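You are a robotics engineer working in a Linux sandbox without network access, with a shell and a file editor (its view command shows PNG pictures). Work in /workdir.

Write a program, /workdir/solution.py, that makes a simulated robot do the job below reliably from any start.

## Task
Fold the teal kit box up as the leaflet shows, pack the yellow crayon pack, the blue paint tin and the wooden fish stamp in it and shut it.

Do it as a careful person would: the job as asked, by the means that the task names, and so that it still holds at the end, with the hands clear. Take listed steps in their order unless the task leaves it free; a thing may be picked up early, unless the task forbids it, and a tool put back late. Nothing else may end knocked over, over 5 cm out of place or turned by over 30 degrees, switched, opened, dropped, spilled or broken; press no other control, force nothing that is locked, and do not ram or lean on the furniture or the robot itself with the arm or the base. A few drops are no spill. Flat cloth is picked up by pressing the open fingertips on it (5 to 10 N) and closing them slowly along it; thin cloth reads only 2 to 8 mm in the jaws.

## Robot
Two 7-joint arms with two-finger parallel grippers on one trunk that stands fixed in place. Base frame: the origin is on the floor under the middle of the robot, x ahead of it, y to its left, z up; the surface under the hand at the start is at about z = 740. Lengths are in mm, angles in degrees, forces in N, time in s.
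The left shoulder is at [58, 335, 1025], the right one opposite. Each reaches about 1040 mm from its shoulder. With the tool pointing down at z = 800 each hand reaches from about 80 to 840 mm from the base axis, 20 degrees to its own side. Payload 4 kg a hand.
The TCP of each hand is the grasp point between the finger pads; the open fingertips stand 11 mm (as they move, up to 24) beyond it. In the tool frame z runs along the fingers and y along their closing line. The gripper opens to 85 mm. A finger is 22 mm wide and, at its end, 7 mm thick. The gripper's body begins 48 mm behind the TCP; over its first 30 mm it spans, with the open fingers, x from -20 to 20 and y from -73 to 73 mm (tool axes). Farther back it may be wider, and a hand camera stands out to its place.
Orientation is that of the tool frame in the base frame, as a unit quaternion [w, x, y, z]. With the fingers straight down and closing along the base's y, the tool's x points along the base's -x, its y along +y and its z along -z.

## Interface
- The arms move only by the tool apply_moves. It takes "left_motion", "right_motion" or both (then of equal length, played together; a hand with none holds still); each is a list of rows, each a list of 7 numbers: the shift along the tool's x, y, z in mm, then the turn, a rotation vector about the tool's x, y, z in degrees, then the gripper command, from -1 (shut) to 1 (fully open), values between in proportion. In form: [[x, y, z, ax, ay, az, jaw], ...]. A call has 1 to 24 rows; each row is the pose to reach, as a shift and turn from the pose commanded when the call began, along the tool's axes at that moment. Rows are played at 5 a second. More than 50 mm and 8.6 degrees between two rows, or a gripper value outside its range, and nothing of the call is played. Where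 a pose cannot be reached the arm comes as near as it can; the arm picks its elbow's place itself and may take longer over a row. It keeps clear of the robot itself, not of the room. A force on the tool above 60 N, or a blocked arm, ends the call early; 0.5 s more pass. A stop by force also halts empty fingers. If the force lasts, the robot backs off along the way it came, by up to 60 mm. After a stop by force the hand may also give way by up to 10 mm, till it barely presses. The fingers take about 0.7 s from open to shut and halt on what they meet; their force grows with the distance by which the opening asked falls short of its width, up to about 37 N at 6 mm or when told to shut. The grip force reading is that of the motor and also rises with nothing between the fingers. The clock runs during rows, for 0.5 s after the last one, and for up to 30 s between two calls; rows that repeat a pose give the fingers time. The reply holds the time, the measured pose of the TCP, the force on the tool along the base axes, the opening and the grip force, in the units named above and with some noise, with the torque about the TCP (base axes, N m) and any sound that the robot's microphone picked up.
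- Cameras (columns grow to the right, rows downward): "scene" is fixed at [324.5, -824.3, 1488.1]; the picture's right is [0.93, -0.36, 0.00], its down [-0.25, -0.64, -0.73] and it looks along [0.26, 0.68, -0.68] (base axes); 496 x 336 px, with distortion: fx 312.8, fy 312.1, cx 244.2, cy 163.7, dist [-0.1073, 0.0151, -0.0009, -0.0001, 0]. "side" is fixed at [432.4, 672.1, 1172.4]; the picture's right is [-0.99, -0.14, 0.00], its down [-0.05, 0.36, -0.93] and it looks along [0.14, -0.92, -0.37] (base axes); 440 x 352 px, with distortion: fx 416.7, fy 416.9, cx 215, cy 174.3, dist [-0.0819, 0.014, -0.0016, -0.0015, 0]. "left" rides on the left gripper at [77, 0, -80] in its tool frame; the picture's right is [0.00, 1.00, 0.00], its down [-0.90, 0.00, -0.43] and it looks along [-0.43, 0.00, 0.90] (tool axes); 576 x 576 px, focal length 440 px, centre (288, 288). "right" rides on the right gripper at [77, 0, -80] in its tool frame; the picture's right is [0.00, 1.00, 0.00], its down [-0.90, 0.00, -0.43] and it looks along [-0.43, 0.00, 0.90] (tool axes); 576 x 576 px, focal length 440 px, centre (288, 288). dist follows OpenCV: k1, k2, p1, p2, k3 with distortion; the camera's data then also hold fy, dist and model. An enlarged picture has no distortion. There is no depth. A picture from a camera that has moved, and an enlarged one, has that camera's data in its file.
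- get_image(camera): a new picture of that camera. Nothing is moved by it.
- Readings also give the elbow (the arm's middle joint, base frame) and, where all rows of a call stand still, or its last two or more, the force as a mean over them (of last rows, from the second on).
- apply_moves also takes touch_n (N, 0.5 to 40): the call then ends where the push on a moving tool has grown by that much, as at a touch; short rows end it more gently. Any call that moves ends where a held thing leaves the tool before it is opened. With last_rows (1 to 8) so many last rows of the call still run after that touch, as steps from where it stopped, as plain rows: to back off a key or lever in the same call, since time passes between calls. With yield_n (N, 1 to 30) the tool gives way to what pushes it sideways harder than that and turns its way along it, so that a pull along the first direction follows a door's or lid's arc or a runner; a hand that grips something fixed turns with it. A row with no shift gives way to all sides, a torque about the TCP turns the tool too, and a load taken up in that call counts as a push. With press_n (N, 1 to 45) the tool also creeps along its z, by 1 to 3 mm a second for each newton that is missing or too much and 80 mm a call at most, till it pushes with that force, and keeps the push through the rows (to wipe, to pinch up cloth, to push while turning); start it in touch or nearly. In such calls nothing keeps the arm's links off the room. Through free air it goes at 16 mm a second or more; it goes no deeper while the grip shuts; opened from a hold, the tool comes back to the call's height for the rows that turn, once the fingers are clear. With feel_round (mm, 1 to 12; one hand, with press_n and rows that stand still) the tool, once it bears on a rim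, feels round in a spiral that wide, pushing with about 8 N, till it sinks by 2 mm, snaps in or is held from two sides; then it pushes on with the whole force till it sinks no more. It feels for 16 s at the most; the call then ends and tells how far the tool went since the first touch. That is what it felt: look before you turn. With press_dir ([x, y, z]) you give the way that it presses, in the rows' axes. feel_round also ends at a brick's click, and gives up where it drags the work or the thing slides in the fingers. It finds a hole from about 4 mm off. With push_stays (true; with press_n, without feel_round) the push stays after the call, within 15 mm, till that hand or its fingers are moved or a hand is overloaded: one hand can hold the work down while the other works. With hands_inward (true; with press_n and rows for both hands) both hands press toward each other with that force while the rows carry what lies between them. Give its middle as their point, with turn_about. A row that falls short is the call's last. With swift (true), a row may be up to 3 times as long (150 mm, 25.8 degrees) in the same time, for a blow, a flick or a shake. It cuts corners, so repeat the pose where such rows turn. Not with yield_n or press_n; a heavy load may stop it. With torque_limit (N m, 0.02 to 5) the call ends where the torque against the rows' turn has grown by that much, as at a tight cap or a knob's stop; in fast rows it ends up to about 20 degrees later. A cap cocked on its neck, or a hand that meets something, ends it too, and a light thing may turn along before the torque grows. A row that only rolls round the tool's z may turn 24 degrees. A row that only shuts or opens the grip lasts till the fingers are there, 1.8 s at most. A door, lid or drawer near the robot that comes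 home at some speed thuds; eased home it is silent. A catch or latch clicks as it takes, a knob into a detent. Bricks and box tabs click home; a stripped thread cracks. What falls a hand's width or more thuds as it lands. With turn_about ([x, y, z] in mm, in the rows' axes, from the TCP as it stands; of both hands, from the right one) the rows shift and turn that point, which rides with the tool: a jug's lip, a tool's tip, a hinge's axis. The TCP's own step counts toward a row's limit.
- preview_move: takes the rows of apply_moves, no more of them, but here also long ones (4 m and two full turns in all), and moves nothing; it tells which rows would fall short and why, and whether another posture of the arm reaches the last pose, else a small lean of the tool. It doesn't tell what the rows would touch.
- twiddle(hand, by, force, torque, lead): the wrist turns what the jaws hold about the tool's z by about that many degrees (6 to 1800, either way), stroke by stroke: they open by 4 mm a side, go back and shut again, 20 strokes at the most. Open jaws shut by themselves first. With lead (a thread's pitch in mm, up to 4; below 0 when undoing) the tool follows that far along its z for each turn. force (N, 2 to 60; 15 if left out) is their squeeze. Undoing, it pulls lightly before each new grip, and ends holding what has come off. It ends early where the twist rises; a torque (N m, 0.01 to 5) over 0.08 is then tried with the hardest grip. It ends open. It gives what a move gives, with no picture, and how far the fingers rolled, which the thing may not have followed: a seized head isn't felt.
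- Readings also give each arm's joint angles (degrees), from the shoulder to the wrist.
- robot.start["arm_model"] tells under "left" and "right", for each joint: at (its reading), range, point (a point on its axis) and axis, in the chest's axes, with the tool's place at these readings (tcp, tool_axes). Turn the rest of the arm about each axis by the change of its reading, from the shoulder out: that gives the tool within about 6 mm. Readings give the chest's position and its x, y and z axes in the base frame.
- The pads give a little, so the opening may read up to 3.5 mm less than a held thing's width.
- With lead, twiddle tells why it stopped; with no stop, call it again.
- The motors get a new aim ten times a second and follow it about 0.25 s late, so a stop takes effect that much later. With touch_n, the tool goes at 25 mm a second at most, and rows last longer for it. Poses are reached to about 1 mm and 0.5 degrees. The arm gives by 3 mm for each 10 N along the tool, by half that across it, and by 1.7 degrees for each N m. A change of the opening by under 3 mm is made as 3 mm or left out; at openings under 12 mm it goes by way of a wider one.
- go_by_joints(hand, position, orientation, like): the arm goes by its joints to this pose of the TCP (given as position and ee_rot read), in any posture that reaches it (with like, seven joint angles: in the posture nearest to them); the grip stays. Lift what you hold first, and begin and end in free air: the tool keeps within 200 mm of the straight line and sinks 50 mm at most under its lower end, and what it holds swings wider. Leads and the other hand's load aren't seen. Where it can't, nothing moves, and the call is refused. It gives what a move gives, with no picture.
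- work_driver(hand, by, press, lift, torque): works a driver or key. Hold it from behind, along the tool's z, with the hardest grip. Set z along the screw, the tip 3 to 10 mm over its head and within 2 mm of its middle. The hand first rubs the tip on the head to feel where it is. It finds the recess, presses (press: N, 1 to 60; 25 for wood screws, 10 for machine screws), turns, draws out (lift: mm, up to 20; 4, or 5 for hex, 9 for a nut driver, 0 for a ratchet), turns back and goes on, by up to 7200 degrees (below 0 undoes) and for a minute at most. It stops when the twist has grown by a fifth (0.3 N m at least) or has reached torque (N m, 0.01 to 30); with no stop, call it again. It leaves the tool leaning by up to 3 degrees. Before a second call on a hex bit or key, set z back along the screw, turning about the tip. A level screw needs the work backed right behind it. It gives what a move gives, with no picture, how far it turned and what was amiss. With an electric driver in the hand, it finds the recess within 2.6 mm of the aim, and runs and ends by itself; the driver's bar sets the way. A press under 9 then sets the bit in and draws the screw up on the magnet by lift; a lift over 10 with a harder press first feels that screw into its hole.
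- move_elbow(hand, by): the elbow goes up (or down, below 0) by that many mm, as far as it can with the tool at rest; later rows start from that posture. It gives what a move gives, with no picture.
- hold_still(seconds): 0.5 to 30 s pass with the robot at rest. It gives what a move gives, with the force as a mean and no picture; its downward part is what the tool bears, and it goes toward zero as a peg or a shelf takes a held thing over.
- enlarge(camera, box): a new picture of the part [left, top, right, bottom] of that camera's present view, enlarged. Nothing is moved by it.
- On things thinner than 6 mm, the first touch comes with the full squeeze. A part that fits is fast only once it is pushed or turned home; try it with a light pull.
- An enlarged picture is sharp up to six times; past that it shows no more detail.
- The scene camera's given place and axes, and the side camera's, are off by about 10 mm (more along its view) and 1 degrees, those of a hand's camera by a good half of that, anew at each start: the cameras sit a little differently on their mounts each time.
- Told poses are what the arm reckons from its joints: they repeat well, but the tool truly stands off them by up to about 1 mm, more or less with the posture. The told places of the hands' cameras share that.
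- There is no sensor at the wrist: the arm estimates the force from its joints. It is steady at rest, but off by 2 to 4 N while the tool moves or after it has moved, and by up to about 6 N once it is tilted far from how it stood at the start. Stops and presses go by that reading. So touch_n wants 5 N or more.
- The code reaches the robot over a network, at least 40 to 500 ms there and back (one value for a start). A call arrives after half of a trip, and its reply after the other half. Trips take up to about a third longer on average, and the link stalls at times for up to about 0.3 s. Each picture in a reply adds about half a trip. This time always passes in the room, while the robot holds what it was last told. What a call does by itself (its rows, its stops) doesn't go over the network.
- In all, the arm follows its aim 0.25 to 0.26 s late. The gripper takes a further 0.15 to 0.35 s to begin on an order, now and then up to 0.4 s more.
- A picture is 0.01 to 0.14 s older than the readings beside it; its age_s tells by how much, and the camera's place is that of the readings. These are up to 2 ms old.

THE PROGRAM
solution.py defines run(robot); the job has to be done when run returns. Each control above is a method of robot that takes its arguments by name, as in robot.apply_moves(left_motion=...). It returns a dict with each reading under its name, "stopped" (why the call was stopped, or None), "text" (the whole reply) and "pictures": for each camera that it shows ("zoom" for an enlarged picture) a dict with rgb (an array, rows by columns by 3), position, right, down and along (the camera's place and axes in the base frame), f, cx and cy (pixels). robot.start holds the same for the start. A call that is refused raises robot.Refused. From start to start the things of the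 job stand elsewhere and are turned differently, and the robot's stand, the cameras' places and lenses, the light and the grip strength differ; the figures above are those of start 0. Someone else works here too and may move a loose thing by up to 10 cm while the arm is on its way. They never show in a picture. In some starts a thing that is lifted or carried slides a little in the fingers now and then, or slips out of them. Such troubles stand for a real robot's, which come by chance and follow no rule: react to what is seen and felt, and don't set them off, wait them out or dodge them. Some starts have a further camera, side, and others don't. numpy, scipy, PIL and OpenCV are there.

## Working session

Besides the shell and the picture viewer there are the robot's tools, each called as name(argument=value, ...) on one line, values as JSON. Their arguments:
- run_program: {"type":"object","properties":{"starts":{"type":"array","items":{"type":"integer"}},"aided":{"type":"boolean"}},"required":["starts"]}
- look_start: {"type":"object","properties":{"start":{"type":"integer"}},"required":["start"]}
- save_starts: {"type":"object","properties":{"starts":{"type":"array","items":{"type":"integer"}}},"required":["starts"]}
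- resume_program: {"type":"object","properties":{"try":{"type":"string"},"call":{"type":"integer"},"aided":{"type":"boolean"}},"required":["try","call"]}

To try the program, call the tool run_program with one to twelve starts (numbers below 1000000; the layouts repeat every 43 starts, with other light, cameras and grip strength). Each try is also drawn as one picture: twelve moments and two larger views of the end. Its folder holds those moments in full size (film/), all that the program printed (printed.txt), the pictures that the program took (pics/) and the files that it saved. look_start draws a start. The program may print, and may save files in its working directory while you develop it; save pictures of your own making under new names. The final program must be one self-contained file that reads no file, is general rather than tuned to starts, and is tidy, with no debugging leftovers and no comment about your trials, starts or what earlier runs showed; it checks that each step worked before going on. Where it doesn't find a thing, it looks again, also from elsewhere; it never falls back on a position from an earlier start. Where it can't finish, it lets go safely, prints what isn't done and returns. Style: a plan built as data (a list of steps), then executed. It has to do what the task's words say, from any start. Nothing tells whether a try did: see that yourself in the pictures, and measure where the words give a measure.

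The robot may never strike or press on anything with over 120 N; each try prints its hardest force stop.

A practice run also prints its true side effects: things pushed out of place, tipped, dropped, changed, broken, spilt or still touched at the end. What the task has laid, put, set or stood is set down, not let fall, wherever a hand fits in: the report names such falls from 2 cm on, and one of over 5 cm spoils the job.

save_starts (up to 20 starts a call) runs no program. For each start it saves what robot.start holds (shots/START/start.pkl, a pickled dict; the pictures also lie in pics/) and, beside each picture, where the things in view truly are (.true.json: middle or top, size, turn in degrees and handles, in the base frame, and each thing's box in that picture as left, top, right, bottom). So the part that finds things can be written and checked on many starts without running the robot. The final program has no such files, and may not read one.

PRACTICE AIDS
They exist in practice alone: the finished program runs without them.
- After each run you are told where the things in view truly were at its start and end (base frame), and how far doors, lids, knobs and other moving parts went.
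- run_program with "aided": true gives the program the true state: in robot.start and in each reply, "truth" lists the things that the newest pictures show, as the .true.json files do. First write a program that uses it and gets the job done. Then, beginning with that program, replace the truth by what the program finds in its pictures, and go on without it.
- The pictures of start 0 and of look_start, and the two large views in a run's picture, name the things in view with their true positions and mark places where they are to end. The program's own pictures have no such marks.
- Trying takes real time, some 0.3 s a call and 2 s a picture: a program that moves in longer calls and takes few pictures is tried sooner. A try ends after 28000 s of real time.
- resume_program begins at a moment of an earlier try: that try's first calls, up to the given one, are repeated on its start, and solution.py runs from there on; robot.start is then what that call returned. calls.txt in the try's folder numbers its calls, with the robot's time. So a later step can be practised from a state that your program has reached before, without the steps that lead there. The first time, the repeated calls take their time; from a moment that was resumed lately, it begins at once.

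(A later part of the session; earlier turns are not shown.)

```bash
cd /workdir; cat dev/src/b_vision.py; cat dev/tail.py dev/build.sh dev/rep.sh dev/expbase.py dev/expbuild.sh dev/v1.py dev/sub.py dev/mont.py
```

```text
# ---------------------------------------------------------------- pictures

MOUNT_DOUBT = np.array([5.0, 5.0, 5.0, 0.6, 0.6, 0.6])


def white_balanced(rgb):
    rgb = cv2.GaussianBlur(np.asarray(rgb, np.float32), (0, 0), 0.7)
    level = rgb.mean(axis=2)
    grey = (np.ptp(rgb, axis=2) < 0.25 * level) & (level > 50) & (level < 215)
    if grey.sum() < 500:
        return rgb
    return rgb / np.median(rgb[grey] / level[grey, None], axis=0).astype(np.float32)


class View:
    """A picture with its camera. The mount is the camera's shift and turn from where it is told to be."""

    def __init__(self, picture, camera, mount=np.zeros(6)):
        self.picture, self.camera, self.mount = picture, camera, mount
        self.rgb = white_balanced(picture["rgb"])
        red, green, blue = np.moveaxis(self.rgb, 2, 0)
        self.tealness = green - red
        self.teal = (self.tealness > 0.2 * (green + red + 20)) & (green > 0.75 * blue)
        self.dark = (self.rgb.max(axis=2) < 45) & ~self.teal
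        self.vote = np.where(self.teal, 1.0, np.where(self.dark, 0.0, -1.0))

    def pose(self):
        axes = np.column_stack([self.picture[k] for k in ("right", "down", "along")])
        return self.picture["position"] + axes @ self.mount[:3], axes @ turn(self.mount[3:], 1.0)

    def project(self, points):
        lens = self.picture
        place, axes = self.pose()
        local = (points - place) @ axes
        x, y = np.moveaxis(local[..., :2] / np.maximum(local[..., 2:], 1.0), -1, 0)
        if lens.get("dist") is not None:
            k1, k2, p1, p2, k3 = lens["dist"]
            r = np.minimum(x * x + y * y, 2.0)
            gain = 1 + k1 * r + k2 * r ** 2 + k3 * r ** 3
            x, y = (x * gain + 2 * p1 * x * y + p2 * (r + 2 * x * x),
                    y * gain + 2 * p2 * x * y + p1 * (r + 2 * y * y))
        return np.stack([lens["cx"] + lens["f"] * x, lens["cy"] + (lens.get("fy") or lens["f"]) * y], axis=-1)

    @staticmethod
    def read(image, pixels, outside=0.0):
        where = [pixels[..., 1], pixels[..., 0]]
        if image.ndim == 3:
            return np.stack([map_coordinates(c, where, order=1, cval=outside) for c in np.moveaxis(image, 2, 0)], -1)
        return map_coordinates(image.astype(np.float32), where, order=1, cval=outside)

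    def from_above(self, image, xs, ys, height):
        """The image as it falls on a level plane; rows follow xs and columns ys."""
        grid = np.stack(np.broadcast_arrays(xs[:, None], ys[None, :], TABLE + height), axis=-1)
        return self.read(image, self.project(grid))

    def onto_card(self, frame, places, name, points):
        """Points of a flat panel, taken to that face of the folded panel which the camera sees."""
        axes, shift = places[name]
        middle = axes @ PANELS[name].hinge + shift
        face = np.sign((frame.from_base(self.pose()[0]) - middle) @ axes[:, 2]) * CARD / 2
        return frame.to_base((points + Z * face) @ axes.T + shift)

    def silhouette(self, frame, angles):
        places = folded(angles)
        mask = np.zeros(self.teal.shape, np.uint8)
        for name, p in PANELS.items():
            corners = self.project(self.onto_card(frame, places, name, p.outline))
            cv2.fillPoly(mask, [np.clip(corners * 8, -4e4, 4e4).astype(np.int32)], 1, shift=3)
        return cv2.morphologyEx(mask, cv2.MORPH_CLOSE, np.ones((5, 5), np.uint8))

    def agreement(self, frame, angles):
        return float((self.vote * self.silhouette(frame, angles)).sum())

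    def edges(self, frame, angles, reach):
        """Where the card's rim shows within reach pixels of where it is expected.

        Returns (panel, flat points, normals, pixels found) for each panel, and how many points were sought.
        """
        places, mask = folded(angles), self.silhouette(frame, angles)
        steps = np.arange(-reach - 1.5, reach + 1.6, 0.5)
        found, sought = [], 0
        for name, (points, ahead) in BORDERS.items():
            at = self.project(self.onto_card(frame, places, name, points))
            along = self.project(self.onto_card(frame, places, name, ahead)) - at
            normal = along[:, ::-1] * (1, -1) / (np.linalg.norm(along, axis=1, keepdims=True) + 1e-9)
            side = self.read(mask, at - 4 * normal, np.nan) - self.read(mask, at + 4 * normal, np.nan)
            rim = np.abs(np.nan_to_num(side)) > 0.9
            points, at, normal = points[rim], at[rim], normal[rim] * np.sign(side[rim, None])
            profile = self.read(self.tealness, at[:, None] + steps[:, None] * normal[:, None], np.nan)
            fall = np.nan_to_num(profile[:, :-6] - profile[:, 6:])
            weight = np.maximum(fall - 0.6 * fall.max(axis=1, keepdims=True, initial=0), 0)
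            weight *= np.abs(np.arange(fall.shape[1]) - fall.argmax(axis=1)[:, None]) <= 5
            at = at + normal * (weight @ steps[3:-3] / (weight.sum(axis=1) + 1e-9))[:, None]
            inside, beyond = self.read(self.vote, at - 3.5 * normal), self.read(self.vote, at + 4.5 * normal)
            good = (inside > 0.5) & (beyond < -0.5) & (weight.sum(axis=1) > 0)
            sought += int((inside != 0).sum())
            if good.any():
                found.append((name, points[good], normal[good], at[good]))
        return found, sought


# ---------------------------------------------------------------- finding the box

def search_box(views, angles, guess, shift, yaw_range):
    """The place within shift of the guess where the card's silhouette best covers the teal in the views."""
    cell = 5.0
    span = np.arange(-450, 451, cell)
    wide = np.arange(-450 - shift, 451 + shift, cell)
    seen = [v.from_above(v.vote, guess.x + wide, guess.y + wide, CARD) for v in views]
    best = (-np.inf, guess)
    for yaw in guess.yaw + np.arange(-yaw_range, yaw_range + 1, 3.0):
        frame, places, score = guess._replace(yaw=yaw), folded(angles), 0.0
        for view, votes in zip(views, seen):
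            eye = view.pose()[0]
            shape = np.zeros((len(span),) * 2, np.uint8)
            for name, p in PANELS.items():
                corners = view.onto_card(frame, places, name, p.outline)
                drop = (eye[2] - TABLE - CARD) / np.maximum(eye[2] - corners[:, 2:], 30.0)
                cells = ((eye + (corners - eye) * drop)[:, :2] - (guess.x, guess.y) - span[0]) / cell
                cv2.fillPoly(shape, [np.round(cells[:, ::-1]).astype(np.int32)], 1)
            pattern = 2.0 * shape - cv2.dilate(shape, np.ones((9, 9), np.uint8))
            pattern = pattern.astype(np.float32)
            evidence = np.where(votes > 0, votes, 0.3 * votes).astype(np.float32)
            score = score + cv2.matchTemplate(evidence, pattern, cv2.TM_CCORR)
        i, j = np.unravel_index(score.argmax(), score.shape)
        if score[i, j] > best[0]:
            best = score[i, j], Frame(guess.x - shift + i * cell, guess.y - shift + j * cell, yaw)
    return best[1]


def fit_box(views, frame, angles, creases=(), calibrate=False, reaches=(14, 8, 4, 3)):
    """Fit the box's place, the given creases and, if asked, the cameras' mounts to the rim of the card.

    Returns the place, the angles and the share of the expected rim that the views confirm.
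    """
    cameras = sorted({v.camera for v in views}) if calibrate else []
    mounts = {v.camera: v.mount for v in views}
    start = np.concatenate([frame, [angles.get(c, 0.0) for c in creases], *[mounts[c] for c in cameras]])
    prior = np.concatenate([start[:3 + len(creases)], np.zeros(6 * len(cameras))])
    doubt = np.concatenate([[30, 30, 10], np.full(len(creases), 6.0), np.tile(MOUNT_DOUBT, len(cameras))])

    def unpack(values):
        for view in views:
            if view.camera in cameras:
                view.mount = values[3 + len(creases):].reshape(-1, 6)[cameras.index(view.camera)]
        return Frame(*values[:3]), {**angles, **dict(zip(creases, values[3:]))}

    def misses(values, matches):
        place, bends = unpack(values)
        places = folded(bends)
        return np.concatenate([np.zeros(0)] + [
            ((view.project(view.onto_card(place, places, name, points)) - pixels) * normals).sum(axis=1)
            for view, (found, _) in zip(views, matches) for name, points, normals, pixels in found])

    def residuals(values, matches, scale):
        miss = misses(values, matches) / scale
        return np.concatenate([scale * np.sign(miss) * np.sqrt(np.log1p(miss ** 2)), (values - prior) / doubt])

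    values = start
    for reach in reaches:
        matches = [v.edges(*unpack(values), reach) for v in views]
        values = least_squares(residuals, values, x_scale=doubt, max_nfev=8, args=(matches, reach / 4)).x
    confirmed = (np.abs(misses(values, matches)) < 2).sum()
    return (*unpack(values), confirmed / max(60, sum(sought for _, sought in matches)))


def likeliest(views, frame, angles, choices):
    """Of several states of some creases, the one whose silhouette fits best; the earlier wins a near tie."""
    scores = np.array([sum(view.agreement(frame, {**angles, **choice}) for view in views) for choice in choices])
    return choices[int(np.argmax(scores > scores.max() - 40))]




# ================= DEBUG TAIL
import pickle as _pk, glob as _glob, time as _time
np.set_printoptions(suppress=True, precision=1, linewidth=220)
_N={'right side':'nS','left side':'fS','right front ear':'nFE','left front ear':'fFE','right back ear':'nBE','left back ear':'fBE','front wall':'h0','wall top':'h1','inner wall':'h2','back wall':'BW','lid':'LID','right lid wing':'nW','left lid wing':'fW','lid flap':'FL'}
_M={'near side':'nS','far side':'fS','near front ear':'nFE','far front ear':'fFE','near back ear':'nBE','far back ear':'fBE','front wall':'h0','wall top':'h1','inner wall':'h2','back wall':'BW','lid':'LID','near wing':'nW','far wing':'fW','flap':'FL'}
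class _Spy:
    def __init__(s, robot): s.r=robot; s.n=0; s.th={}; s.shown={}; s.job=None; s.log=open('moves.txt','w'); s.eat(robot.start); s.t=robot.start['t']; s.pics=0
    def eat(s, r):
        t=r.get('truth') or []
        if isinstance(t,dict): t=t['things']
        s.th.update({e['name'].replace('teal kit box','').strip():e for e in t})
    def state(s, full=False):
        a={_N[k]:round(v.get('now',0)) for k,v in s.th.items() if k in _N}
        out=' '.join(f'{k}={v}' for k,v in a.items() if (abs(v)>1 if full else abs(v-s.shown.get(k,0))>1))
        if not full: s.shown.update({k:v for k,v in a.items() if abs(v-s.shown.get(k,0))>1})
        b=s.th.get(''); f=s.job and s.job.frame
        if b and f: out+=f" box{f.from_base([*b['centre'][:2],740])[:2]} {wrap(b['yaw']-f.yaw,-90,180):.1f}"+(f" tilt{b['tilt']}" if b.get('tilt') else '')
        return out
    def __getattr__(s, name):
        v=getattr(s.r,name)
        if name in('start','Refused'): return v
        def call(**kw):
            r=v(**kw); s.n+=1; s.eat(r); s.t=r.get('t',s.t)
            import sys
            fr=sys._getframe(1); chain=[]
            while fr and fr.f_code.co_name not in('carry_out','run'):
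                if fr.f_code.co_name not in('move','trace','shift','<listcomp>','counted','_look','_fit'): chain.append(f'{fr.f_code.co_name}:{fr.f_lineno}')
                fr=fr.f_back
            line=f"[{s.n}] {s.t:.0f} {'>'.join(chain[::-1])} "
            if name=='get_image': s.pics+=1; line+=f"pic {kw['camera']}"
            else:
                f=(s.job and s.job.frame) or ROOM
                for h in(LEFT,RIGHT):
                    if h+'_motion' in kw or name=='hold_still':
                        w,*q=r[h+'_ee_rot']; R=Rotation.from_quat([*q,w]).as_matrix(); g=r[h+'_finger_gap']
                        line+=f" {h[0]}:{f.from_base(r[h+'_position']+R@fingertip(R,min(g,85)).point)} F{np.array(r[h+'_force'])@f.axes} g{g:.0f}"
                line+=' '+s.state()
                extra=[l for l in r['text'].split('\n') if not l.startswith(('t:','left_','right_','chest','left joints','right joints','stops so far'))]
                if extra:
                    line+=f' TEXT{extra}'
                    if not any('as was asked' in l for l in extra): print('   ',line[:420])
            s.log.write(line+'\n'); s.log.flush()
            return r
        return call
_fit0=fit_box
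def fit_box(views,frame,angles,creases=(),**kw):
    out=_fit0(views,frame,angles,creases,**kw)
    b=_spy.th.get(''); f=out[0]
    err=f"err{-f.from_base([*b['centre'][:2],740])[:2]} {-wrap(b['yaw']-f.yaw,-90,180):.1f}" if b else ''
    _spy.log.write(f"   fit {len(views)} share {out[2]:.2f} {np.array(f)} {err} "+' '.join(f'{_M[k]}={v:.0f}' for k,v in out[1].items())+(f' mounts {[v.mount for v in views[:2]]}' if kw.get('calibrate') else '')+'\n')
    _spy.fit=f"share {out[2]:.2f} {np.array(f)} {err} est: "+' '.join(f'{_M[k]}={v:.0f}' for k,v in out[1].items() if k in creases)
    return out
_find0=find_good
def find_good(view,good,top,near,radius):
    f=_find0(view,good,top,near,radius); name=[k for k,v in GOODS.items() if v is good][0]
    t=[v for k,v in _spy.th.items() if name in k]
    _spy.log.write(f"   find {name} {f and np.array(f)} "+(f"err {np.array([f.x-t[0]['centre'][0],f.y-t[0]['centre'][1],wrap(f.yaw-t[0]['yaw'],-90,180)])} z{t[0]['centre'][2]}" if f and t else '')+'\n')
    return f
def run(robot):
    global _spy
    _spy=_Spy(robot); job=Job(_spy); _spy.job=job; first=0; saved={}; _spy.fit=''
    key=lambda r:(r['t'],*r['left_position'],*r['right_position'])
    if robot.start['t']>0:
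        for f in sorted(_glob.glob('/workdir/runs/*/job.pkl'))[::-1]:
            try: d=_pk.load(open(f,'rb'))
            except Exception: continue
            k=key(robot.start); m=[q for q in d if abs(q[0]-k[0])<25 and np.abs(np.subtract(q[1:],k[1:])).max()<0.6]
            if m:
                first,st,th=d[min(m,key=lambda q:abs(q[0]-k[0]))]; _spy.th={**th,**_spy.th}
                for a,v in st.items(): setattr(job,a,Frame(*v) if a in('frame','berth') and v else v)
                first=[s.title for s in PLAN].index(first)+1
                job.arms.aim={h:a._replace(gap=OPEN) for h,a in job.arms.aim.items()}
                print('restored',f,first); break
        else: print('NOT RESTORED'); return
    for step in PLAN[first:]:
        n0=[0]; act=step.action
        def counted(*a): n0[0]+=1; _spy.log.write(f'== {step.title} #{n0[0]}\n'); return act(*a)
        ok=carry_out(job,step._replace(action=counted))
        print(f"[{_spy.n}] t={_spy.t:.0f} {step.title} x{n0[0]} {'ok' if ok else 'FAILED'} | {_spy.fit} | {_spy.state(True)}")
        saved[key(job.arms.reading)]=(step.title,{a:(tuple(v) if isinstance(v,Frame) else v) for a,v in vars(job).items() if a not in('robot','arms','views')},dict(_spy.th))
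        _pk.dump(saved,open('job.pkl','wb'))
        if not ok or (STOP and STOP in step.title): job.clear(); return
    print('ALL DONE')
#!/bin/bash
# build.sh [final | stop-title]
cd /workdir
python3 - "$@" <<'P'
import sys,glob
s='\n\n\n'.join(open(f).read().strip('\n') for f in sorted(glob.glob('dev/src/*.py')))+'\n'
a=sys.argv[1] if len(sys.argv)>1 else ''
if a!='final': s+=open('dev/tail.py').read()+f'STOP={a!r}\n'
open('solution.py','w').write(s); compile(s,'solution.py','exec'); print(s.count('\n'),'lines')
P
#!/bin/bash
# rep.sh NNN : brief report of each try of a batch
cd /workdir
for d in runs/$1_start*; do echo "-- $d: $(grep -E '^\[[0-9]+\] t=' $d/printed.txt | cut -d'|' -f1 | grep -v 'x1 ok' | tr '\n' ';') $(tail -1 $d/printed.txt | cut -c1-20) pries=$(grep -c 'raise_front.*butt:[0-9]*>descend:[0-9]*  l' $d/moves.txt)"; grep -vE '^\[[0-9]+\] t=|^    \[|ALL DONE' $d/printed.txt | cut -c1-150 | sort | uniq -c; done

def setup(robot, cams=('scene',)):
    global _spy
    _spy=_Spy(robot); job=Job(_spy); _spy.job=job; _spy.fit=''
    for c in cams: _spy.get_image(camera=c)
    truth(job); return job
def truth(job):
    b=_spy.th['']; job.frame=Frame(b['centre'][0]+0.0,b['centre'][1]+0.0,wrap(b['yaw'],-90,180))
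def ang(n): return _spy.th[{v:k for k,v in _N.items()}[n]]['now']
def FF(job,h): return job.arms.force(h)@job.frame.axes
#!/bin/bash
cd /workdir; dev/build.sh "" >/dev/null; cat dev/expbase.py "$1" >> solution.py; python3 -c "compile(open('solution.py').read(),'s','exec')"
import sys,json,glob; sys.path.insert(0,'.')
import numpy as np, cv2, solution as S
from PIL import Image
def load(p):
    d=json.load(open(p[:-4]+'.json')); d=d.get('camera_data',d)
    d={k:(np.array(v) if isinstance(v,list) else v) for k,v in d.items()}; d['rgb']=np.array(Image.open(p).convert('RGB')); return d
def mounts(run):
    l=[x for x in open(f'runs/{run}/moves.txt') if 'mounts' in x][0].split('mounts')[1]
    r,le=eval(l,{'array':np.array}); return {'right':r,'left':le}
def view(run,name): 
    cam=name.split('_')[1]; return S.View(load(f'runs/{run}/pics/{name}.png'),cam,mounts(run).get(cam,np.zeros(6)))
def overlay(v,frame,angles,col,im=None):
    im=v.picture['rgb'].copy() if im is None else im
    c,_=cv2.findContours(v.silhouette(frame,angles),cv2.RETR_LIST,cv2.CHAIN_APPROX_NONE); cv2.drawContours(im,c,-1,col,1); return im
if __name__=='__main__':
    v=view('048_start37','199_left'); f=S.Frame(560.3,-109.4,-1.2)
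    A={'near side':90,'far side':90,**{k:90 for k in S.PANELS if 'ear' in k.split()[-1]}}
    for st in S.STRIP_STATES: print(list(st.values()),v.agreement(f,{**A,**st}))
    im=overlay(v,f,{**A,**S.STRIP_STATES[0]},(255,0,0)); im=overlay(v,f,{**A,**S.STRIP_STATES[4]},(255,255,0),im)
    Image.fromarray(np.hstack([im,np.dstack([(v.vote*127+128).astype(np.uint8)]*3)])[:400]).save('dev/m.png')
def sub(f,a,b,n=1):
    f='/workdir/dev/src/'+f
    s=open(f).read(); assert s.count(a)>=1,(f,a); assert n==0 or s.count(a)==n,(f,a,s.count(a)); open(f,'w').write(s.replace(a,b))
import sys,glob
from PIL import Image, ImageDraw
# usage: mont.py out cols size files...
out,cols,size=sys.argv[1],int(sys.argv[2]),int(sys.argv[3]); fs=sys.argv[4:]
rot=False
if fs[0]=='-r': rot=True; fs=fs[1:]
ims=[Image.open(f).convert('RGB') for f in fs]
ims=[i.resize((size,int(size*i.height/i.width)),Image.LANCZOS) for i in ims]
if rot: ims=[i.rotate(180) for i in ims]
h=max(i.height for i in ims)
W=Image.new('RGB',(size*cols,h*((len(ims)+cols-1)//cols)))
for k,(i,f) in enumerate(zip(ims,fs)):
    ImageDraw.Draw(i).text((3,3),f.split('/')[-1],fill=(255,255,0))
    W.paste(i,(size*(k%cols),h*(k//cols)))
W.save(out)
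```

```bash
cd /workdir; dev/rep.sh 050; for s in 13 6; do echo; echo "#### $s"; sed -n '/== shut the lid #1/,/== shut the lid #2/p' runs/050_start$s/moves.txt | cut -c1-260; done
```

```text
-- runs/050_start0: [357] t=897 pack the fish stamp x2 ok ;[440] t=1243 shut the lid x4 FAILED ; [440] t=1243 shut th pries=4
      1 pack the fish stamp, checking: the move was stopped: stopped in row 4 (left hand): the held thing left the tool; the commanded pose is now the measure
      1 pack the fish stamp: the fingers did not shut on its sides
      1 shut the lid: the move was stopped: stopped in row 16 (right hand): the force on the tool passed its limit at 62 N (the readings are from after the st
      1 shut the lid: the move was stopped: stopped in row 16 (right hand): the force on the tool passed its limit at 63 N (the readings are from after the st
      1 shut the lid: the move was stopped: stopped in row 16 (right hand): the force on the tool passed its limit at 64 N (the readings are from after the st
-- runs/050_start13: [95] t=195 fold the far side up x2 ok ;[407] t=919 shut the lid x4 FAILED ; [407] t=919 shut the pries=4
      1 fold the far side up: the move was stopped: stopped in row 7 (left hand): the force on the tool passed its limit at 60 N (the readings are from after 
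      1 shut the lid: the move was stopped: stopped in row 16 (right hand): the force on the tool passed its limit at 64 N (the readings are from after the st
      1 shut the lid: the move was stopped: stopped in row 16 (right hand): the force on the tool passed its limit at 66 N (the readings are from after the st
      1 shut the lid: the move was stopped: stopped in row 16 (right hand): the force on the tool passed its limit at 67 N (the readings are from after the st
      1 shut the lid: the move was stopped: stopped in row 16 (right hand): the force on the tool passed its limit at 69 N (the readings are from after the st
-- runs/050_start33: [114] t=254 fold the far side up x3 ok ;[426] t=1060 shut the lid x4 FAILED ; [426] t=1060 shut th pries=4
      1 fold the far side up: the move was stopped: stopped in row 3 (left hand): the force on the tool passed its limit at 60 N (the readings are from after 
      1 fold the far side up: the move was stopped: stopped in row 8 (left hand): the force on the tool passed its limit at 60 N (the readings are from after 
      1 shut the lid: the move was stopped: stopped in row 16 (right hand): the force on the tool passed its limit at 65 N (the readings are from after the st
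      1 shut the lid: the move was stopped: stopped in row 16 (right hand): the force on the tool passed its limit at 68 N (the readings are from after the st
      1 shut the lid: the move was stopped: stopped in row 16 (right hand): the force on the tool passed its limit at 70 N (the readings are from after the st
      1 shut the lid: the move was stopped: stopped in row 16 (right hand): the force on the tool passed its limit at 71 N (the readings are from after the st
-- runs/050_start36: [387] t=807 pack the paint tin x4 FAILED ; [387] t=807 pack the pries=4
-- runs/050_start37: [404] t=884 shut the lid x4 FAILED ; [404] t=884 shut the pries=4
      2 shut the lid: the move was stopped: stopped in row 16 (right hand): the force on the tool passed its limit at 60 N (the readings are from after the st
      1 shut the lid: the move was stopped: stopped in row 16 (right hand): the force on the tool passed its limit at 63 N (the readings are from after the st
      1 shut the lid: the move was stopped: stopped in row 16 (right hand): the force on the tool passed its limit at 65 N (the readings are from after the st
-- runs/050_start6: [62] t=129 fold the near side up x2 ok ; ALL DONE pries=4

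#### 13
== shut the lid #1
[340] 724 shut:1030>stand:589>approach:485  r:[ -65.8 -293.4  210.2] F[-0.6  1.8  0.7] g85  box[-1.3  0.7] -0.1
[341] 726 shut:1032>descend:555  l:[  0.4 117.8  73.9] F[ 1.4  2.7 -2.8] g0  box[-1.3  0.7] -0.1
[342] 728 shut:1032>descend:557  l:[ -0.4 118.2  30.1] F[-0.1  2.  -2. ] g0  box[-1.3  0.7] -0.1
[343] 729 shut:1033  l:[  0.3 105.9  30.1] F[ 0.3  1.4 -2.9] g0  box[-1.3  0.7] -0.1
[344] 731 shut:1034  r:[  -1.9 -401.3  196.5] F[-0.6  2.5 -0.5] g0  box[-1.3  0.7] -0.1
[345] 732 shut:1035>descend:555  r:[  -2.  -391.4   71.4] F[-0.1  1.9 -0.8] g0  box[-1.3  0.7] -0.1
[346] 735 shut:1035>descend:557  r:[  -1.9 -392.4   16.2] F[-1.7  2.4  0.5] g0  box[-1.3  0.7] -0.1
[347] 737 shut:1036  r:[  -2.2 -348.6   10.4] F[-0.4  1.2 -0.7] g0  box[-1.3  0.7] -0.1
[348] 742 shut:1039  r:[  -1.9 -241.1  156.9] F[ 0.5  1.9 -2.1] g0 LID=1 box[-1.3  0.7] -0.1
[349] 748 shut:1039  r:[ -1.4 -86.7 156.2] F[-1.6  0.9 -0.4] g0 BW=90 LID=8 box[-1.2  1.7] -0.1
[350] 752 shut:1039  r:[  4.2 -16.  135. ] F[-1.3 -2.4  4. ] g0 nW=78 LID=40 box[ 3.  14.6] -0.1 TEXT['stopped in row 16 (right hand): the force on the tool passed its limit at 67 N (the readings are from after the stop); the commanded pose is now the measured
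[351] 754 is_shut:1055>clear:583>approach:485  l:[  6.4 140.  155.7] F[-0.2  1.5 -3.8] g0 nBE=101 fBE=101 box[ 3.1 19.6] -0.1
[352] 765 is_shut:1056>wait:505  l:[  6.  139.8 155. ] F[-0.3  1.3 -3.5] g0 r:[  3.2 -15.2 133.2] F[-0.4  0.6  0.3] g0 nBE=99 fBE=99 box[ 3.1 19.6] -0.1
[353] 766 is_shut:1057>look:600>stand:589>approach:485  l:[-54.2 297.1 208.8] F[ 0.   1.1 -1.7] g85  box[ 3.1 19.6] -0.1
[354] 770 is_shut:1057>look:600>stand:589>approach:485  r:[ -0.5  53.7 246.2] F[-1.3 -0.4 -0.2] g85 nBE=92 fBE=92 box[ 5.4 35.6] -1.1
[355] 770 is_shut:1057>look:601>view:592 pic right
[356] 770 is_shut:1057>look:601>view:592 pic left
   fit 2 share 0.40 [ 504.7 -139.9   -0.7] err[ 0.8 -6.9] -0.7 nS=90 nFE=90 nBE=90 fS=90 fFE=90 fBE=90 h0=90 h1=82 h2=98 FL=89 fW=86 nW=84 BW=47 LID=5
   fit 2 share 0.66 [ 503.8 -132.    -0.4] err[-0.2  1. ] -0.4 nS=90 nFE=90 nBE=90 fS=90 fFE=90 fBE=90 h0=90 h1=82 h2=98 FL=89 fW=86 nW=84 BW=39 LID=13
== shut the lid #2

#### 6
== shut the lid #1
[356] 752 shut:1030>stand:589>approach:485  r:[ -64.4 -291.9  210. ] F[ 1.5 -0.8  0.3] g85  box[-1.1  1.3] 0.2
[357] 754 shut:1032>descend:555  l:[ -1.4 118.3  72.5] F[1.4 0.1 0.3] g0  box[-1.1  1.3] 0.2
[358] 756 shut:1032>descend:557  l:[ -0.9 117.7  29.7] F[0.5 0.5 1.4] g0  box[-1.1  1.3] 0.2
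[359] 758 shut:1033  l:[ -0.1 105.4  30.2] F[-0.2 -0.4  0.2] g0  box[-1.1  1.3] 0.2
[360] 760 shut:1034  r:[  -2.8 -404.1  196.6] F[-0.2 -0.1 -0.5] g0  box[-1.1  1.3] 0.2
[361] 761 shut:1035>descend:555  r:[  -2.1 -394.2   72.1] F[-0.3 -1.  -0.2] g0  box[-1.1  1.3] 0.2
[362] 764 shut:1035>descend:557  r:[  -2.6 -392.6   15.7] F[ 0.2 -1.5  2.4] g0  box[-1.1  1.3] 0.2
[363] 766 shut:1036  r:[  -2.7 -347.    10. ] F[ 1.7 -2.3 -0.8] g0  box[-1.1  1.3] 0.2
[364] 771 shut:1039  r:[  -1.6 -240.9  156.6] F[ 0.6 -1.2 -1. ] g0  box[-1.1  1.3] 0.2
[365] 777 shut:1039  r:[ -1.1 -86.3 155.1] F[-0.4 -3.7 -0.2] g0 BW=90 LID=8 box[-1.1  1.3] 0.2
[366] 781 shut:1039  r:[ -0.9   7.3 105.7] F[-0.1 -1.9  2. ] g0 nW=88 LID=63 fW=87 box[-1.1  4.3] -0.8
[367] 782 shut:1041  l:[  0.1 120.8 111.1] F[ 1.8 -0.1 -0.3] g0  box[-1.1  4.3] -0.8
[368] 783 shut:1042  l:[  0.9  91.5 119.2] F[0.2 0.8 0.4] g0  box[-1.1  4.3] -0.8
[369] 785 shut:1043  l:[  0.4  78.2 112.8] F[0.4 1.3 2.3] g0 BW=88 LID=67 FL=103 box[-1.1  4.3] -0.8
[370] 788 shut:1044  l:[ 0.  88.4 61.8] F[0.7 2.3 0.6] g0 r:[-0.9 22.3 75.5] F[ 1.5 -4.2  4.4] g0 LID=82 FL=111 box[-1.1  4.3] -0.8
[371] 788 shut:1046  l:[ -0.3 116.4  73.1] F[ 1.4 -0.6  0.1] g0 FL=95 box[-1.1  4.3] -0.8
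[372] 790 shut:1047  l:[ -0.3 187.1 143.2] F[0.5 0.2 0.6] g0  box[-1.1  4.3] -0.8
[373] 793 shut:1048  r:[-0.8 34.3 52.8] F[-2.6 -2.7 13.8] g0 LID=92 FL=89 box[-1.1  4.3] -0.8
[374] 824 shut:1050>wait:505  l:[ -0.5 186.7 142.9] F[ 0.4 -0.4  0.2] g0 r:[ 0.1 35.2 52.9] F[ 1.1  0.4 11.3] g0  box[-1.   5.3] 0.2
[375] 854 shut:1050>wait:505  l:[ -0.5 186.7 142.9] F[ 0.4 -0.4  0.3] g0 r:[ 0.1 35.2 52.9] F[ 0.7  0.2 11.6] g0  box[-1.   5.3] 0.2
[376] 885 shut:1050>wait:505  l:[ -0.5 186.7 142.9] F[ 0.4 -0.3  0.3] g0 r:[ 0.1 35.3 52.9] F[ 1.   0.4 11.7] g0  box[-1.   5.3] 0.2
[377] 887 shut:1051  r:[-0.5 34.5 72.5] F[ 0.4 -1.7 -0.4] g0  box[-1.   5.3] 0.2
[378] 889 is_shut:1055>clear:583>approach:485  r:[  1.   27.5 146.2] F[-0.2 -2.3 -0.4] g0  box[-1.   5.3] 0.2
[379] 900 is_shut:1056>wait:505  l:[ -0.4 186.7 142.8] F[ 0.6 -0.1  0.5] g0 r:[  0.9  27.4 146.2] F[ 0.1 -2.3 -0.1] g0  box[-1.   5.3] 0.2
[380] 901 is_shut:1057>look:600>stand:589>approach:485  l:[-56.8 296.7 210.3] F[ 0.6 -0.1  0.1] g85  box[-1.   5.3] 0.2
[381] 904 is_shut:1057>look:600>stand:589>approach:485  r:[  0.   54.4 249.2] F[ 1.  -1.5  0.7] g85  box[-1.   5.3] 0.2
[382] 904 is_shut:1057>look:601>view:592 pic right
[383] 904 is_shut:1057>look:601>view:592 pic left
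   fit 2 share 0.52 [ 573.4 -106.8    0.9] err[ 1.4 -1.9] -0.1 nS=90 nFE=90 nBE=90 fS=90 fFE=90 fBE=90 h0=90 h1=82 h2=98 FL=88 fW=85 nW=86 BW=93 LID=95
```

```bash
cd /workdir; for s in 0 13 33 37 6 36; do echo "#### $s"; grep -E 'wings|raise the back|fish stamp x' runs/050_start$s/printed.txt | cut -c1-330; grep -E 'shut:1039' runs/050_start$s/moves.txt | head -3 | cut -c1-160; done; grep -E 'wings|raise the back|fish stamp x' runs/048_start22/printed.txt | cut -c1-330;  grep -E 'shut:' runs/048_start22/moves.txt | cut -c1-160; ls runs/050_start13/film runs/050_start13/pics | tail -50
```

```text
#### 0
[245] t=616 fold the lid's wings and flap up x1 ok | share 0.84 [571.  -95.9   0.8] err[ 2.  -0.9] -0.2 est: fW=85 nW=85 | nBE=93 nS=91 nW=84 nFE=90 h0=90 fBE=92 h1=81 fS=89 FL=88 fW=84 h2=98 fFE=90 box[-2.   0.9] 0.2
[266] t=670 raise the back wall x1 ok | share 0.84 [572.1 -97.    1.2] err[ 1.1 -1.1] 0.2 est: BW=32 LID=-2 | nBE=93 nS=91 nW=84 BW=32 nFE=90 LID=-3 h0=90 fBE=92 h1=81 fS=89 FL=88 fW=84 h2=98 fFE=90 box[-1.1  1.1] -0.2
[357] t=897 pack the fish stamp x2 ok | share 0.83 [572.4 -97.    1.2] err[ 1.4 -1.1] 0.2 est: BW=29 LID=2 | nBE=93 nS=91 nW=84 BW=32 nFE=90 LID=-3 h0=90 fBE=92 h1=81 fS=89 FL=88 fW=84 h2=98 fFE=90 box[-1.4  1.1] -0.2
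[366] 926 shut:1039  r:[  -2.7 -240.7  157. ] F[0.5 0.1 1.1] g0 LID=1 box[-1.4  1.1] -0.2
[367] 932 shut:1039  r:[ -2.5 -86.9 155.2] F[ 2.  -2.6  2.8] g0 BW=90 LID=8 box[-2.4  2.1] -0.2
[368] 937 shut:1039  r:[  5.7 -13.5 135.2] F[-0.1 -4.7  5.3] g0 nW=78 LID=40 box[ 5.  17.9] 0.8 TEXT['stopped in row 16 (right hand): the force on the tool pass
#### 13
[252] t=545 fold the lid's wings and flap up x1 ok | share 0.88 [ 498.  -167.2    0.8] err[ 1.  -1.3] -0.2 est: fW=86 nW=84 | nS=90 nFE=90 h0=90 nBE=92 h1=82 h2=97 fS=89 fFE=90 fBE=92 nW=84 FL=87 fW=85 box[-1.   1.3] 0.2
[273] t=591 raise the back wall x1 ok | share 0.88 [ 499.4 -168.9    1.1] err[ 1.4 -1. ] 0.1 est: BW=32 LID=-1 | nS=90 nFE=90 h0=90 nBE=92 h1=82 BW=32 h2=97 fS=89 fFE=90 fBE=92 nW=84 LID=-3 FL=87 fW=85 box[-1.4  1. ] -0.1
[339] t=719 pack the fish stamp x1 ok | share 0.89 [ 499.3 -168.7    1.1] err[ 1.3 -0.7] 0.1 est: BW=30 LID=2 | nS=90 nFE=90 h0=90 nBE=92 h1=82 BW=32 h2=97 fS=89 fFE=90 fBE=92 nW=84 LID=-3 FL=87 fW=85 box[-1.3  0.7] -0.1
[348] 742 shut:1039  r:[  -1.9 -241.1  156.9] F[ 0.5  1.9 -2.1] g0 LID=1 box[-1.3  0.7] -0.1
[349] 748 shut:1039  r:[ -1.4 -86.7 156.2] F[-1.6  0.9 -0.4] g0 BW=90 LID=8 box[-1.2  1.7] -0.1
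[350] 752 shut:1039  r:[  4.2 -16.  135. ] F[-1.3 -2.4  4. ] g0 nW=78 LID=40 box[ 3.  14.6] -0.1 TEXT['stopped in row 16 (right hand): the force on the tool pas
#### 33
[267] t=640 fold the lid's wings and flap up x1 ok | share 0.91 [ 495.2 -138.1    0.6] err[ 0.2 -1.1] 0.6 est: fW=86 nW=86 | nS=91 nBE=94 fS=90 fBE=92 h0=90 nFE=90 nW=85 h1=80 FL=89 fW=85 h2=99 fFE=90 box[-0.2  1.1] -0.6
[288] t=693 raise the back wall x1 ok | share 0.87 [ 496.1 -139.8    0.7] err[ 0.1 -1.8] -0.3 est: BW=33 LID=-3 | nS=91 BW=32 nBE=93 fS=90 fBE=92 h0=90 nFE=90 LID=-3 nW=85 h1=80 FL=89 fW=85 h2=99 fFE=90 box[-0.1  1.8] 0.3
[354] t=837 pack the fish stamp x1 ok | share 0.88 [ 496.3 -139.8    0.8] err[ 0.3 -1.8] -0.2 est: BW=30 LID=2 | nS=91 BW=32 nBE=93 fS=90 fBE=92 h0=90 nFE=90 LID=-3 nW=85 h1=80 FL=89 fW=85 h2=99 fFE=90 box[-0.3  1.8] 0.2
[363] 864 shut:1039  r:[  -1.9 -240.3  157.1] F[ 0.2 -0.8  0.8] g0 LID=1 box[-0.3  1.8] 0.2
[364] 870 shut:1039  r:[ -0.7 -86.2 154.6] F[-0.4 -1.9  0.9] g0 BW=90 LID=7 box[-0.2  3.8] 0.2
[365] 874 shut:1039  r:[  3.8 -15.7 136.5] F[-2.1 -4.8  6.9] g0 LID=39 nW=80 fW=80 h2=98 box[ 3.9 14.8] 0.2 TEXT['stopped in row 16 (right hand): the force on t
#### 37
[234] t=492 fold the lid's wings and flap up x1 ok | share 0.91 [ 565.2 -110.6   -0.3] err[ 0.2 -1.6] -0.3 est: fW=85 nW=83 | nS=90 nBE=92 nFE=90 nW=82 h0=90 h2=97 h1=82 FL=88 fW=84 fBE=90 fFE=90 fS=89 box[-0.2  1.6] 0.3
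[256] t=538 raise the back wall x1 ok | share 0.86 [ 566.4 -112.7   -0.2] err[ 0.4 -1.7] -0.2 est: BW=33 LID=-3 | nS=90 nBE=92 nFE=90 BW=32 nW=82 h0=90 h2=97 h1=82 LID=-2 FL=88 fW=84 fBE=90 fFE=90 fS=89 box[-0.4  1.7] 0.2
[324] t=672 pack the fish stamp x1 ok | share 0.85 [ 566.4 -112.8   -0.2] err[ 0.4 -1.8] -0.2 est: BW=30 LID=1 | nS=90 nBE=92 nFE=90 BW=32 nW=82 h0=90 h2=97 h1=82 LID=-2 FL=88 fW=84 fBE=90 fFE=90 fS=89 box[-0.4  1.8] 0.2
[333] 698 shut:1039  r:[  -3.1 -240.6  156.3] F[-0.6 -2.2 -0.7] g0 LID=1 box[-0.4  1.8] 0.2
[334] 703 shut:1039  r:[ -2.7 -86.3 155.8] F[-2.5 -1.9  1.2] g0 BW=90 LID=7 box[-0.4  2.8] 0.2
[335] 707 shut:1039  r:[  3.9 -13.7 135.5] F[-2.7 -4.   3.6] g0 nBE=104 nW=78 LID=40 box[ 6.6 16.8] 0.2 TEXT['stopped in row 16 (right hand): the force on the t
#### 6
[268] t=571 fold the lid's wings and flap up x1 ok | share 0.86 [ 572.1 -110.6    0.6] err[ 1.1 -1.6] -0.4 est: fW=85 nW=86 | nFE=90 nBE=92 nS=90 h2=98 nW=86 h1=81 h0=90 FL=87 fW=84 fBE=91 fS=89 fFE=90 box[-1.1  1.6] 0.4
[289] t=620 raise the back wall x1 ok | share 0.86 [ 572.9 -110.1    0.9] err[ 0.9 -1.1] -0.1 est: BW=32 LID=-1 | nFE=90 nBE=92 nS=90 h2=98 nW=86 h1=81 BW=31 h0=90 FL=87 fW=84 fBE=91 fS=89 fFE=90 box[-0.9  1.1] 0.1
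[355] t=747 pack the fish stamp x1 ok | share 0.87 [ 573.1 -110.3    0.8] err[ 1.1 -1.3] -0.2 est: BW=30 LID=2 | nFE=90 nBE=92 nS=90 h2=98 nW=86 h1=81 BW=31 h0=90 FL=87 fW=84 fBE=91 fS=89 fFE=90 box[-1.1  1.3] 0.2
[364] 771 shut:1039  r:[  -1.6 -240.9  156.6] F[ 0.6 -1.2 -1. ] g0  box[-1.1  1.3] 0.2
[365] 777 shut:1039  r:[ -1.1 -86.3 155.1] F[-0.4 -3.7 -0.2] g0 BW=90 LID=8 box[-1.1  1.3] 0.2
[366] 781 shut:1039  r:[ -0.9   7.3 105.7] F[-0.1 -1.9  2. ] g0 nW=88 LID=63 fW=87 box[-1.1  4.3] -0.8
#### 36
[238] t=520 fold the lid's wings and flap up x1 ok | share 0.78 [ 566.5 -111.1   -1.5] err[ 1.5 -1. ] 0.5 est: fW=85 nW=86 | nS=89 nBE=92 nFE=90 h0=90 h2=97 h1=82 nW=85 fS=89 FL=88 fW=84 fBE=92 fFE=90 box[-1.5  1. ] -0.5
[259] t=569 raise the back wall x1 ok | share 0.82 [ 567.8 -112.5   -1.1] err[ 1.8 -1.5] -0.1 est: BW=32 LID=-2 | nS=89 nBE=92 nFE=90 BW=32 h0=90 h2=97 h1=82 nW=85 fS=89 LID=-3 FL=88 fW=84 fBE=92 fFE=90 box[-1.8  1.5] 0.1
fold the lid's wings and flap up: the move was stopped: stopped in row 2 (left hand): the arm was blocked (hand on something outside); the commanded pose is now the measured one
[243] t=557 fold the lid's wings and flap up x2 ok | share 0.88 [ 520.1 -116.1   -1.2] err[ 1.1 -1.1] -0.2 est: fW=86 nW=86 | nBE=92 nS=90 nW=85 nFE=90 fBE=92 fW=84 FL=88 fS=89 h0=90 h1=80 h2=99 fFE=90 box[-1.1  1.1] 0.2
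[264] t=609 raise the back wall x1 ok | share 0.87 [ 520.3 -118.3   -1. ] err[ 0.3 -1.3] 0.0 est: BW=32 LID=-1 | nBE=92 nS=90 BW=32 nW=85 LID=-3 nFE=90 fBE=92 fW=84 FL=88 fS=89 h0=90 h1=80 h2=99 fFE=90 box[-0.3  1.3] -0.0
[330] t=750 pack the fish stamp x1 ok | share 0.85 [ 520.8 -118.4   -1. ] err[ 0.8 -1.4] 0.0 est: BW=28 LID=5 | nBE=92 nS=90 BW=32 nW=85 LID=-3 nFE=90 fBE=92 fW=84 FL=88 fS=89 h0=90 h1=80 h2=99 fFE=90 box[-0.8  1.4] -0.0
[331] 755 shut:1014>stand:581>approach:484  r:[ -53.4 -297.2  209.3] F[-0.5  0.2 -0.2] g85  box[-0.8  1.4] -0.0
[332] 757 shut:1016>descend:545  l:[  0.1 118.1  76.2] F[1.8 0.9 1.5] g0  box[-0.8  1.4] -0.0
[333] 760 shut:1016>descend:547  l:[ -0.2 118.   30. ] F[ 0.6 -0.3  1.3] g0  box[-0.8  1.4] -0.0
[334] 761 shut:1017  l:[ -0.6 104.9  30.3] F[1.2 0.6 1.7] g0  box[-0.8  1.4] -0.0
[335] 763 shut:1018  r:[  -1.7 -402.1  196.2] F[0.8 0.4 2.6] g0  box[-0.8  1.4] -0.0
[336] 765 shut:1019>descend:545  r:[  -2.9 -392.6   70.9] F[-0.2 -1.3  2.6] g0  box[-0.8  1.4] -0.0
[337] 768 shut:1019>descend:547  r:[  -1.5 -392.3   16.9] F[ 0.7 -0.3  2.4] g0  box[-0.8  1.4] -0.0
[338] 770 shut:1020  r:[  -1.1 -347.8   10.7] F[-0.2 -0.4  2.4] g0  box[-0.8  1.4] -0.0
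[339] 775 shut:1023  r:[  -1.9 -240.2  157.9] F[ 1.  -1.  -0.2] g0 LID=1 box[-0.8  1.4] -0.0
[340] 781 shut:1023  r:[ -1.6 -86.3 157. ] F[-0.5 -2.  -0.8] g0 BW=90 LID=8 box[-0.9  2.4] -0.0
[341] 785 shut:1023  r:[ -2.    7.3 107.1] F[ 0.5 -1.1  1.1] g0 nW=88 LID=62 fW=87 box[-0.9  3.4] -0.0
[342] 787 shut:1025  l:[ -0.5 119.2 109.5] F[1.9 0.7 1.9] g0  box[-0.9  3.4] -0.0
[343] 788 shut:1026  l:[ -0.6  89.9 118.3] F[ 0.9 -0.6  1.6] g0  box[-0.9  3.4] -0.0
[344] 790 shut:1027  l:[ -0.1  77.1 111.8] F[2.  1.7 2.6] g0 FL=110 box[-0.9  3.4] -0.0
[345] 792 shut:1028  l:[ 0.1 87.  61.5] F[2.5 2.2 2.2] g0 r:[-1.6 22.1 77.4] F[-0.8 -2.4  4.9] g0 LID=81 FL=112 box[-0.9  3.4] -0.0
[346] 793 shut:1030  l:[ -1.  116.   71.2] F[ 0.8 -0.5  1.1] g0 FL=95 box[-0.9  3.4] -0.0
[347] 794 shut:1031  l:[ -0.6 185.8 141.8] F[ 1.7 -0.4  1.9] g0  box[-0.9  3.4] -0.0
[348] 798 shut:1032  r:[-0.8 34.8 53.1] F[-1.4 -1.8  6.2] g0 LID=92 FL=89 box[-0.9  3.4] -0.0
[349] 829 shut:1034>wait:496  l:[ -0.5 186.  141.7] F[ 1.4 -0.4  1.5] g0 r:[-0.5 35.  53.1] F[-0.8 -1.3  6. ] g0  box[-0.9  4.4] -0.0
[350] 860 shut:1034>wait:496  l:[ -0.5 186.  141.7] F[1.6 0.  1.7] g0 r:[-0.4 35.1 53.2] F[-0.6 -1.1  5.8] g0  box[-0.9  4.4] -0.0
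[351] 890 shut:1034>wait:496  l:[ -0.5 186.  141.7] F[ 1.8 -0.1  1.5] g0 r:[-0.3 35.2 53.2] F[-0.4 -1.3  5.6] g0 h2=98 box[-0.9  4.4] -0.0
[352] 893 shut:1035  r:[-1.5 34.6 75.4] F[ 0.9  0.5 -0.5] g0  box[-0.9  4.4] -0.0
[353] 895 is_shut:1039>clear:575>approach:484  r:[ -1.   27.6 148.9] F[ 0.7 -0.9  1.2] g0  box[-0.9  4.4] -0.0
[354] 906 is_shut:1040>wait:496  l:[ -0.4 186.  141.7] F[ 1.6 -0.1  1.3] g0 r:[ -1.   27.5 148.6] F[ 0.8 -1.   1.4] g0  box[-0.9  4.4] -0.0
[355] 908 is_shut:1041>look:592>stand:581>approach:484  l:[-65.3 294.1 209.7] F[ 0.5  1.5 -0.1] g85  box[-0.9  4.4] -0.0
[356] 910 is_shut:1041>look:592>stand:581>approach:484  r:[ -1.6  52.9 248.9] F[-0.8  0.5 -0.5] g85  box[-0.9  4.4] -0.0
[357] 910 is_shut:1041>look:593>view:584 pic right
[358] 910 is_shut:1041>look:593>view:584 pic left
295_right.json
295_right.png
296_left.json
296_left.png
305_right.json
305_right.png
318_right.json
318_right.png
319_left.json
319_left.png
322_left.json
322_left.png
324_left.json
324_left.png
341_right.json
341_right.png
342_left.json
342_left.png
345_left.json
345_left.png
347_left.json
347_left.png
364_right.json
364_right.png
365_left.json
365_left.png
368_left.json
368_left.png
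371_left.json
371_left.png
387_right.json
387_right.png
388_left.json
388_left.png
406_right.json
406_right.png
407_left.json
407_left.png
424_right.json
424_right.png
425_left.json
425_left.png
442_right.json
442_right.png
443_left.json
443_left.png
460_right.json
460_right.png
461_left.json
461_left.png
```

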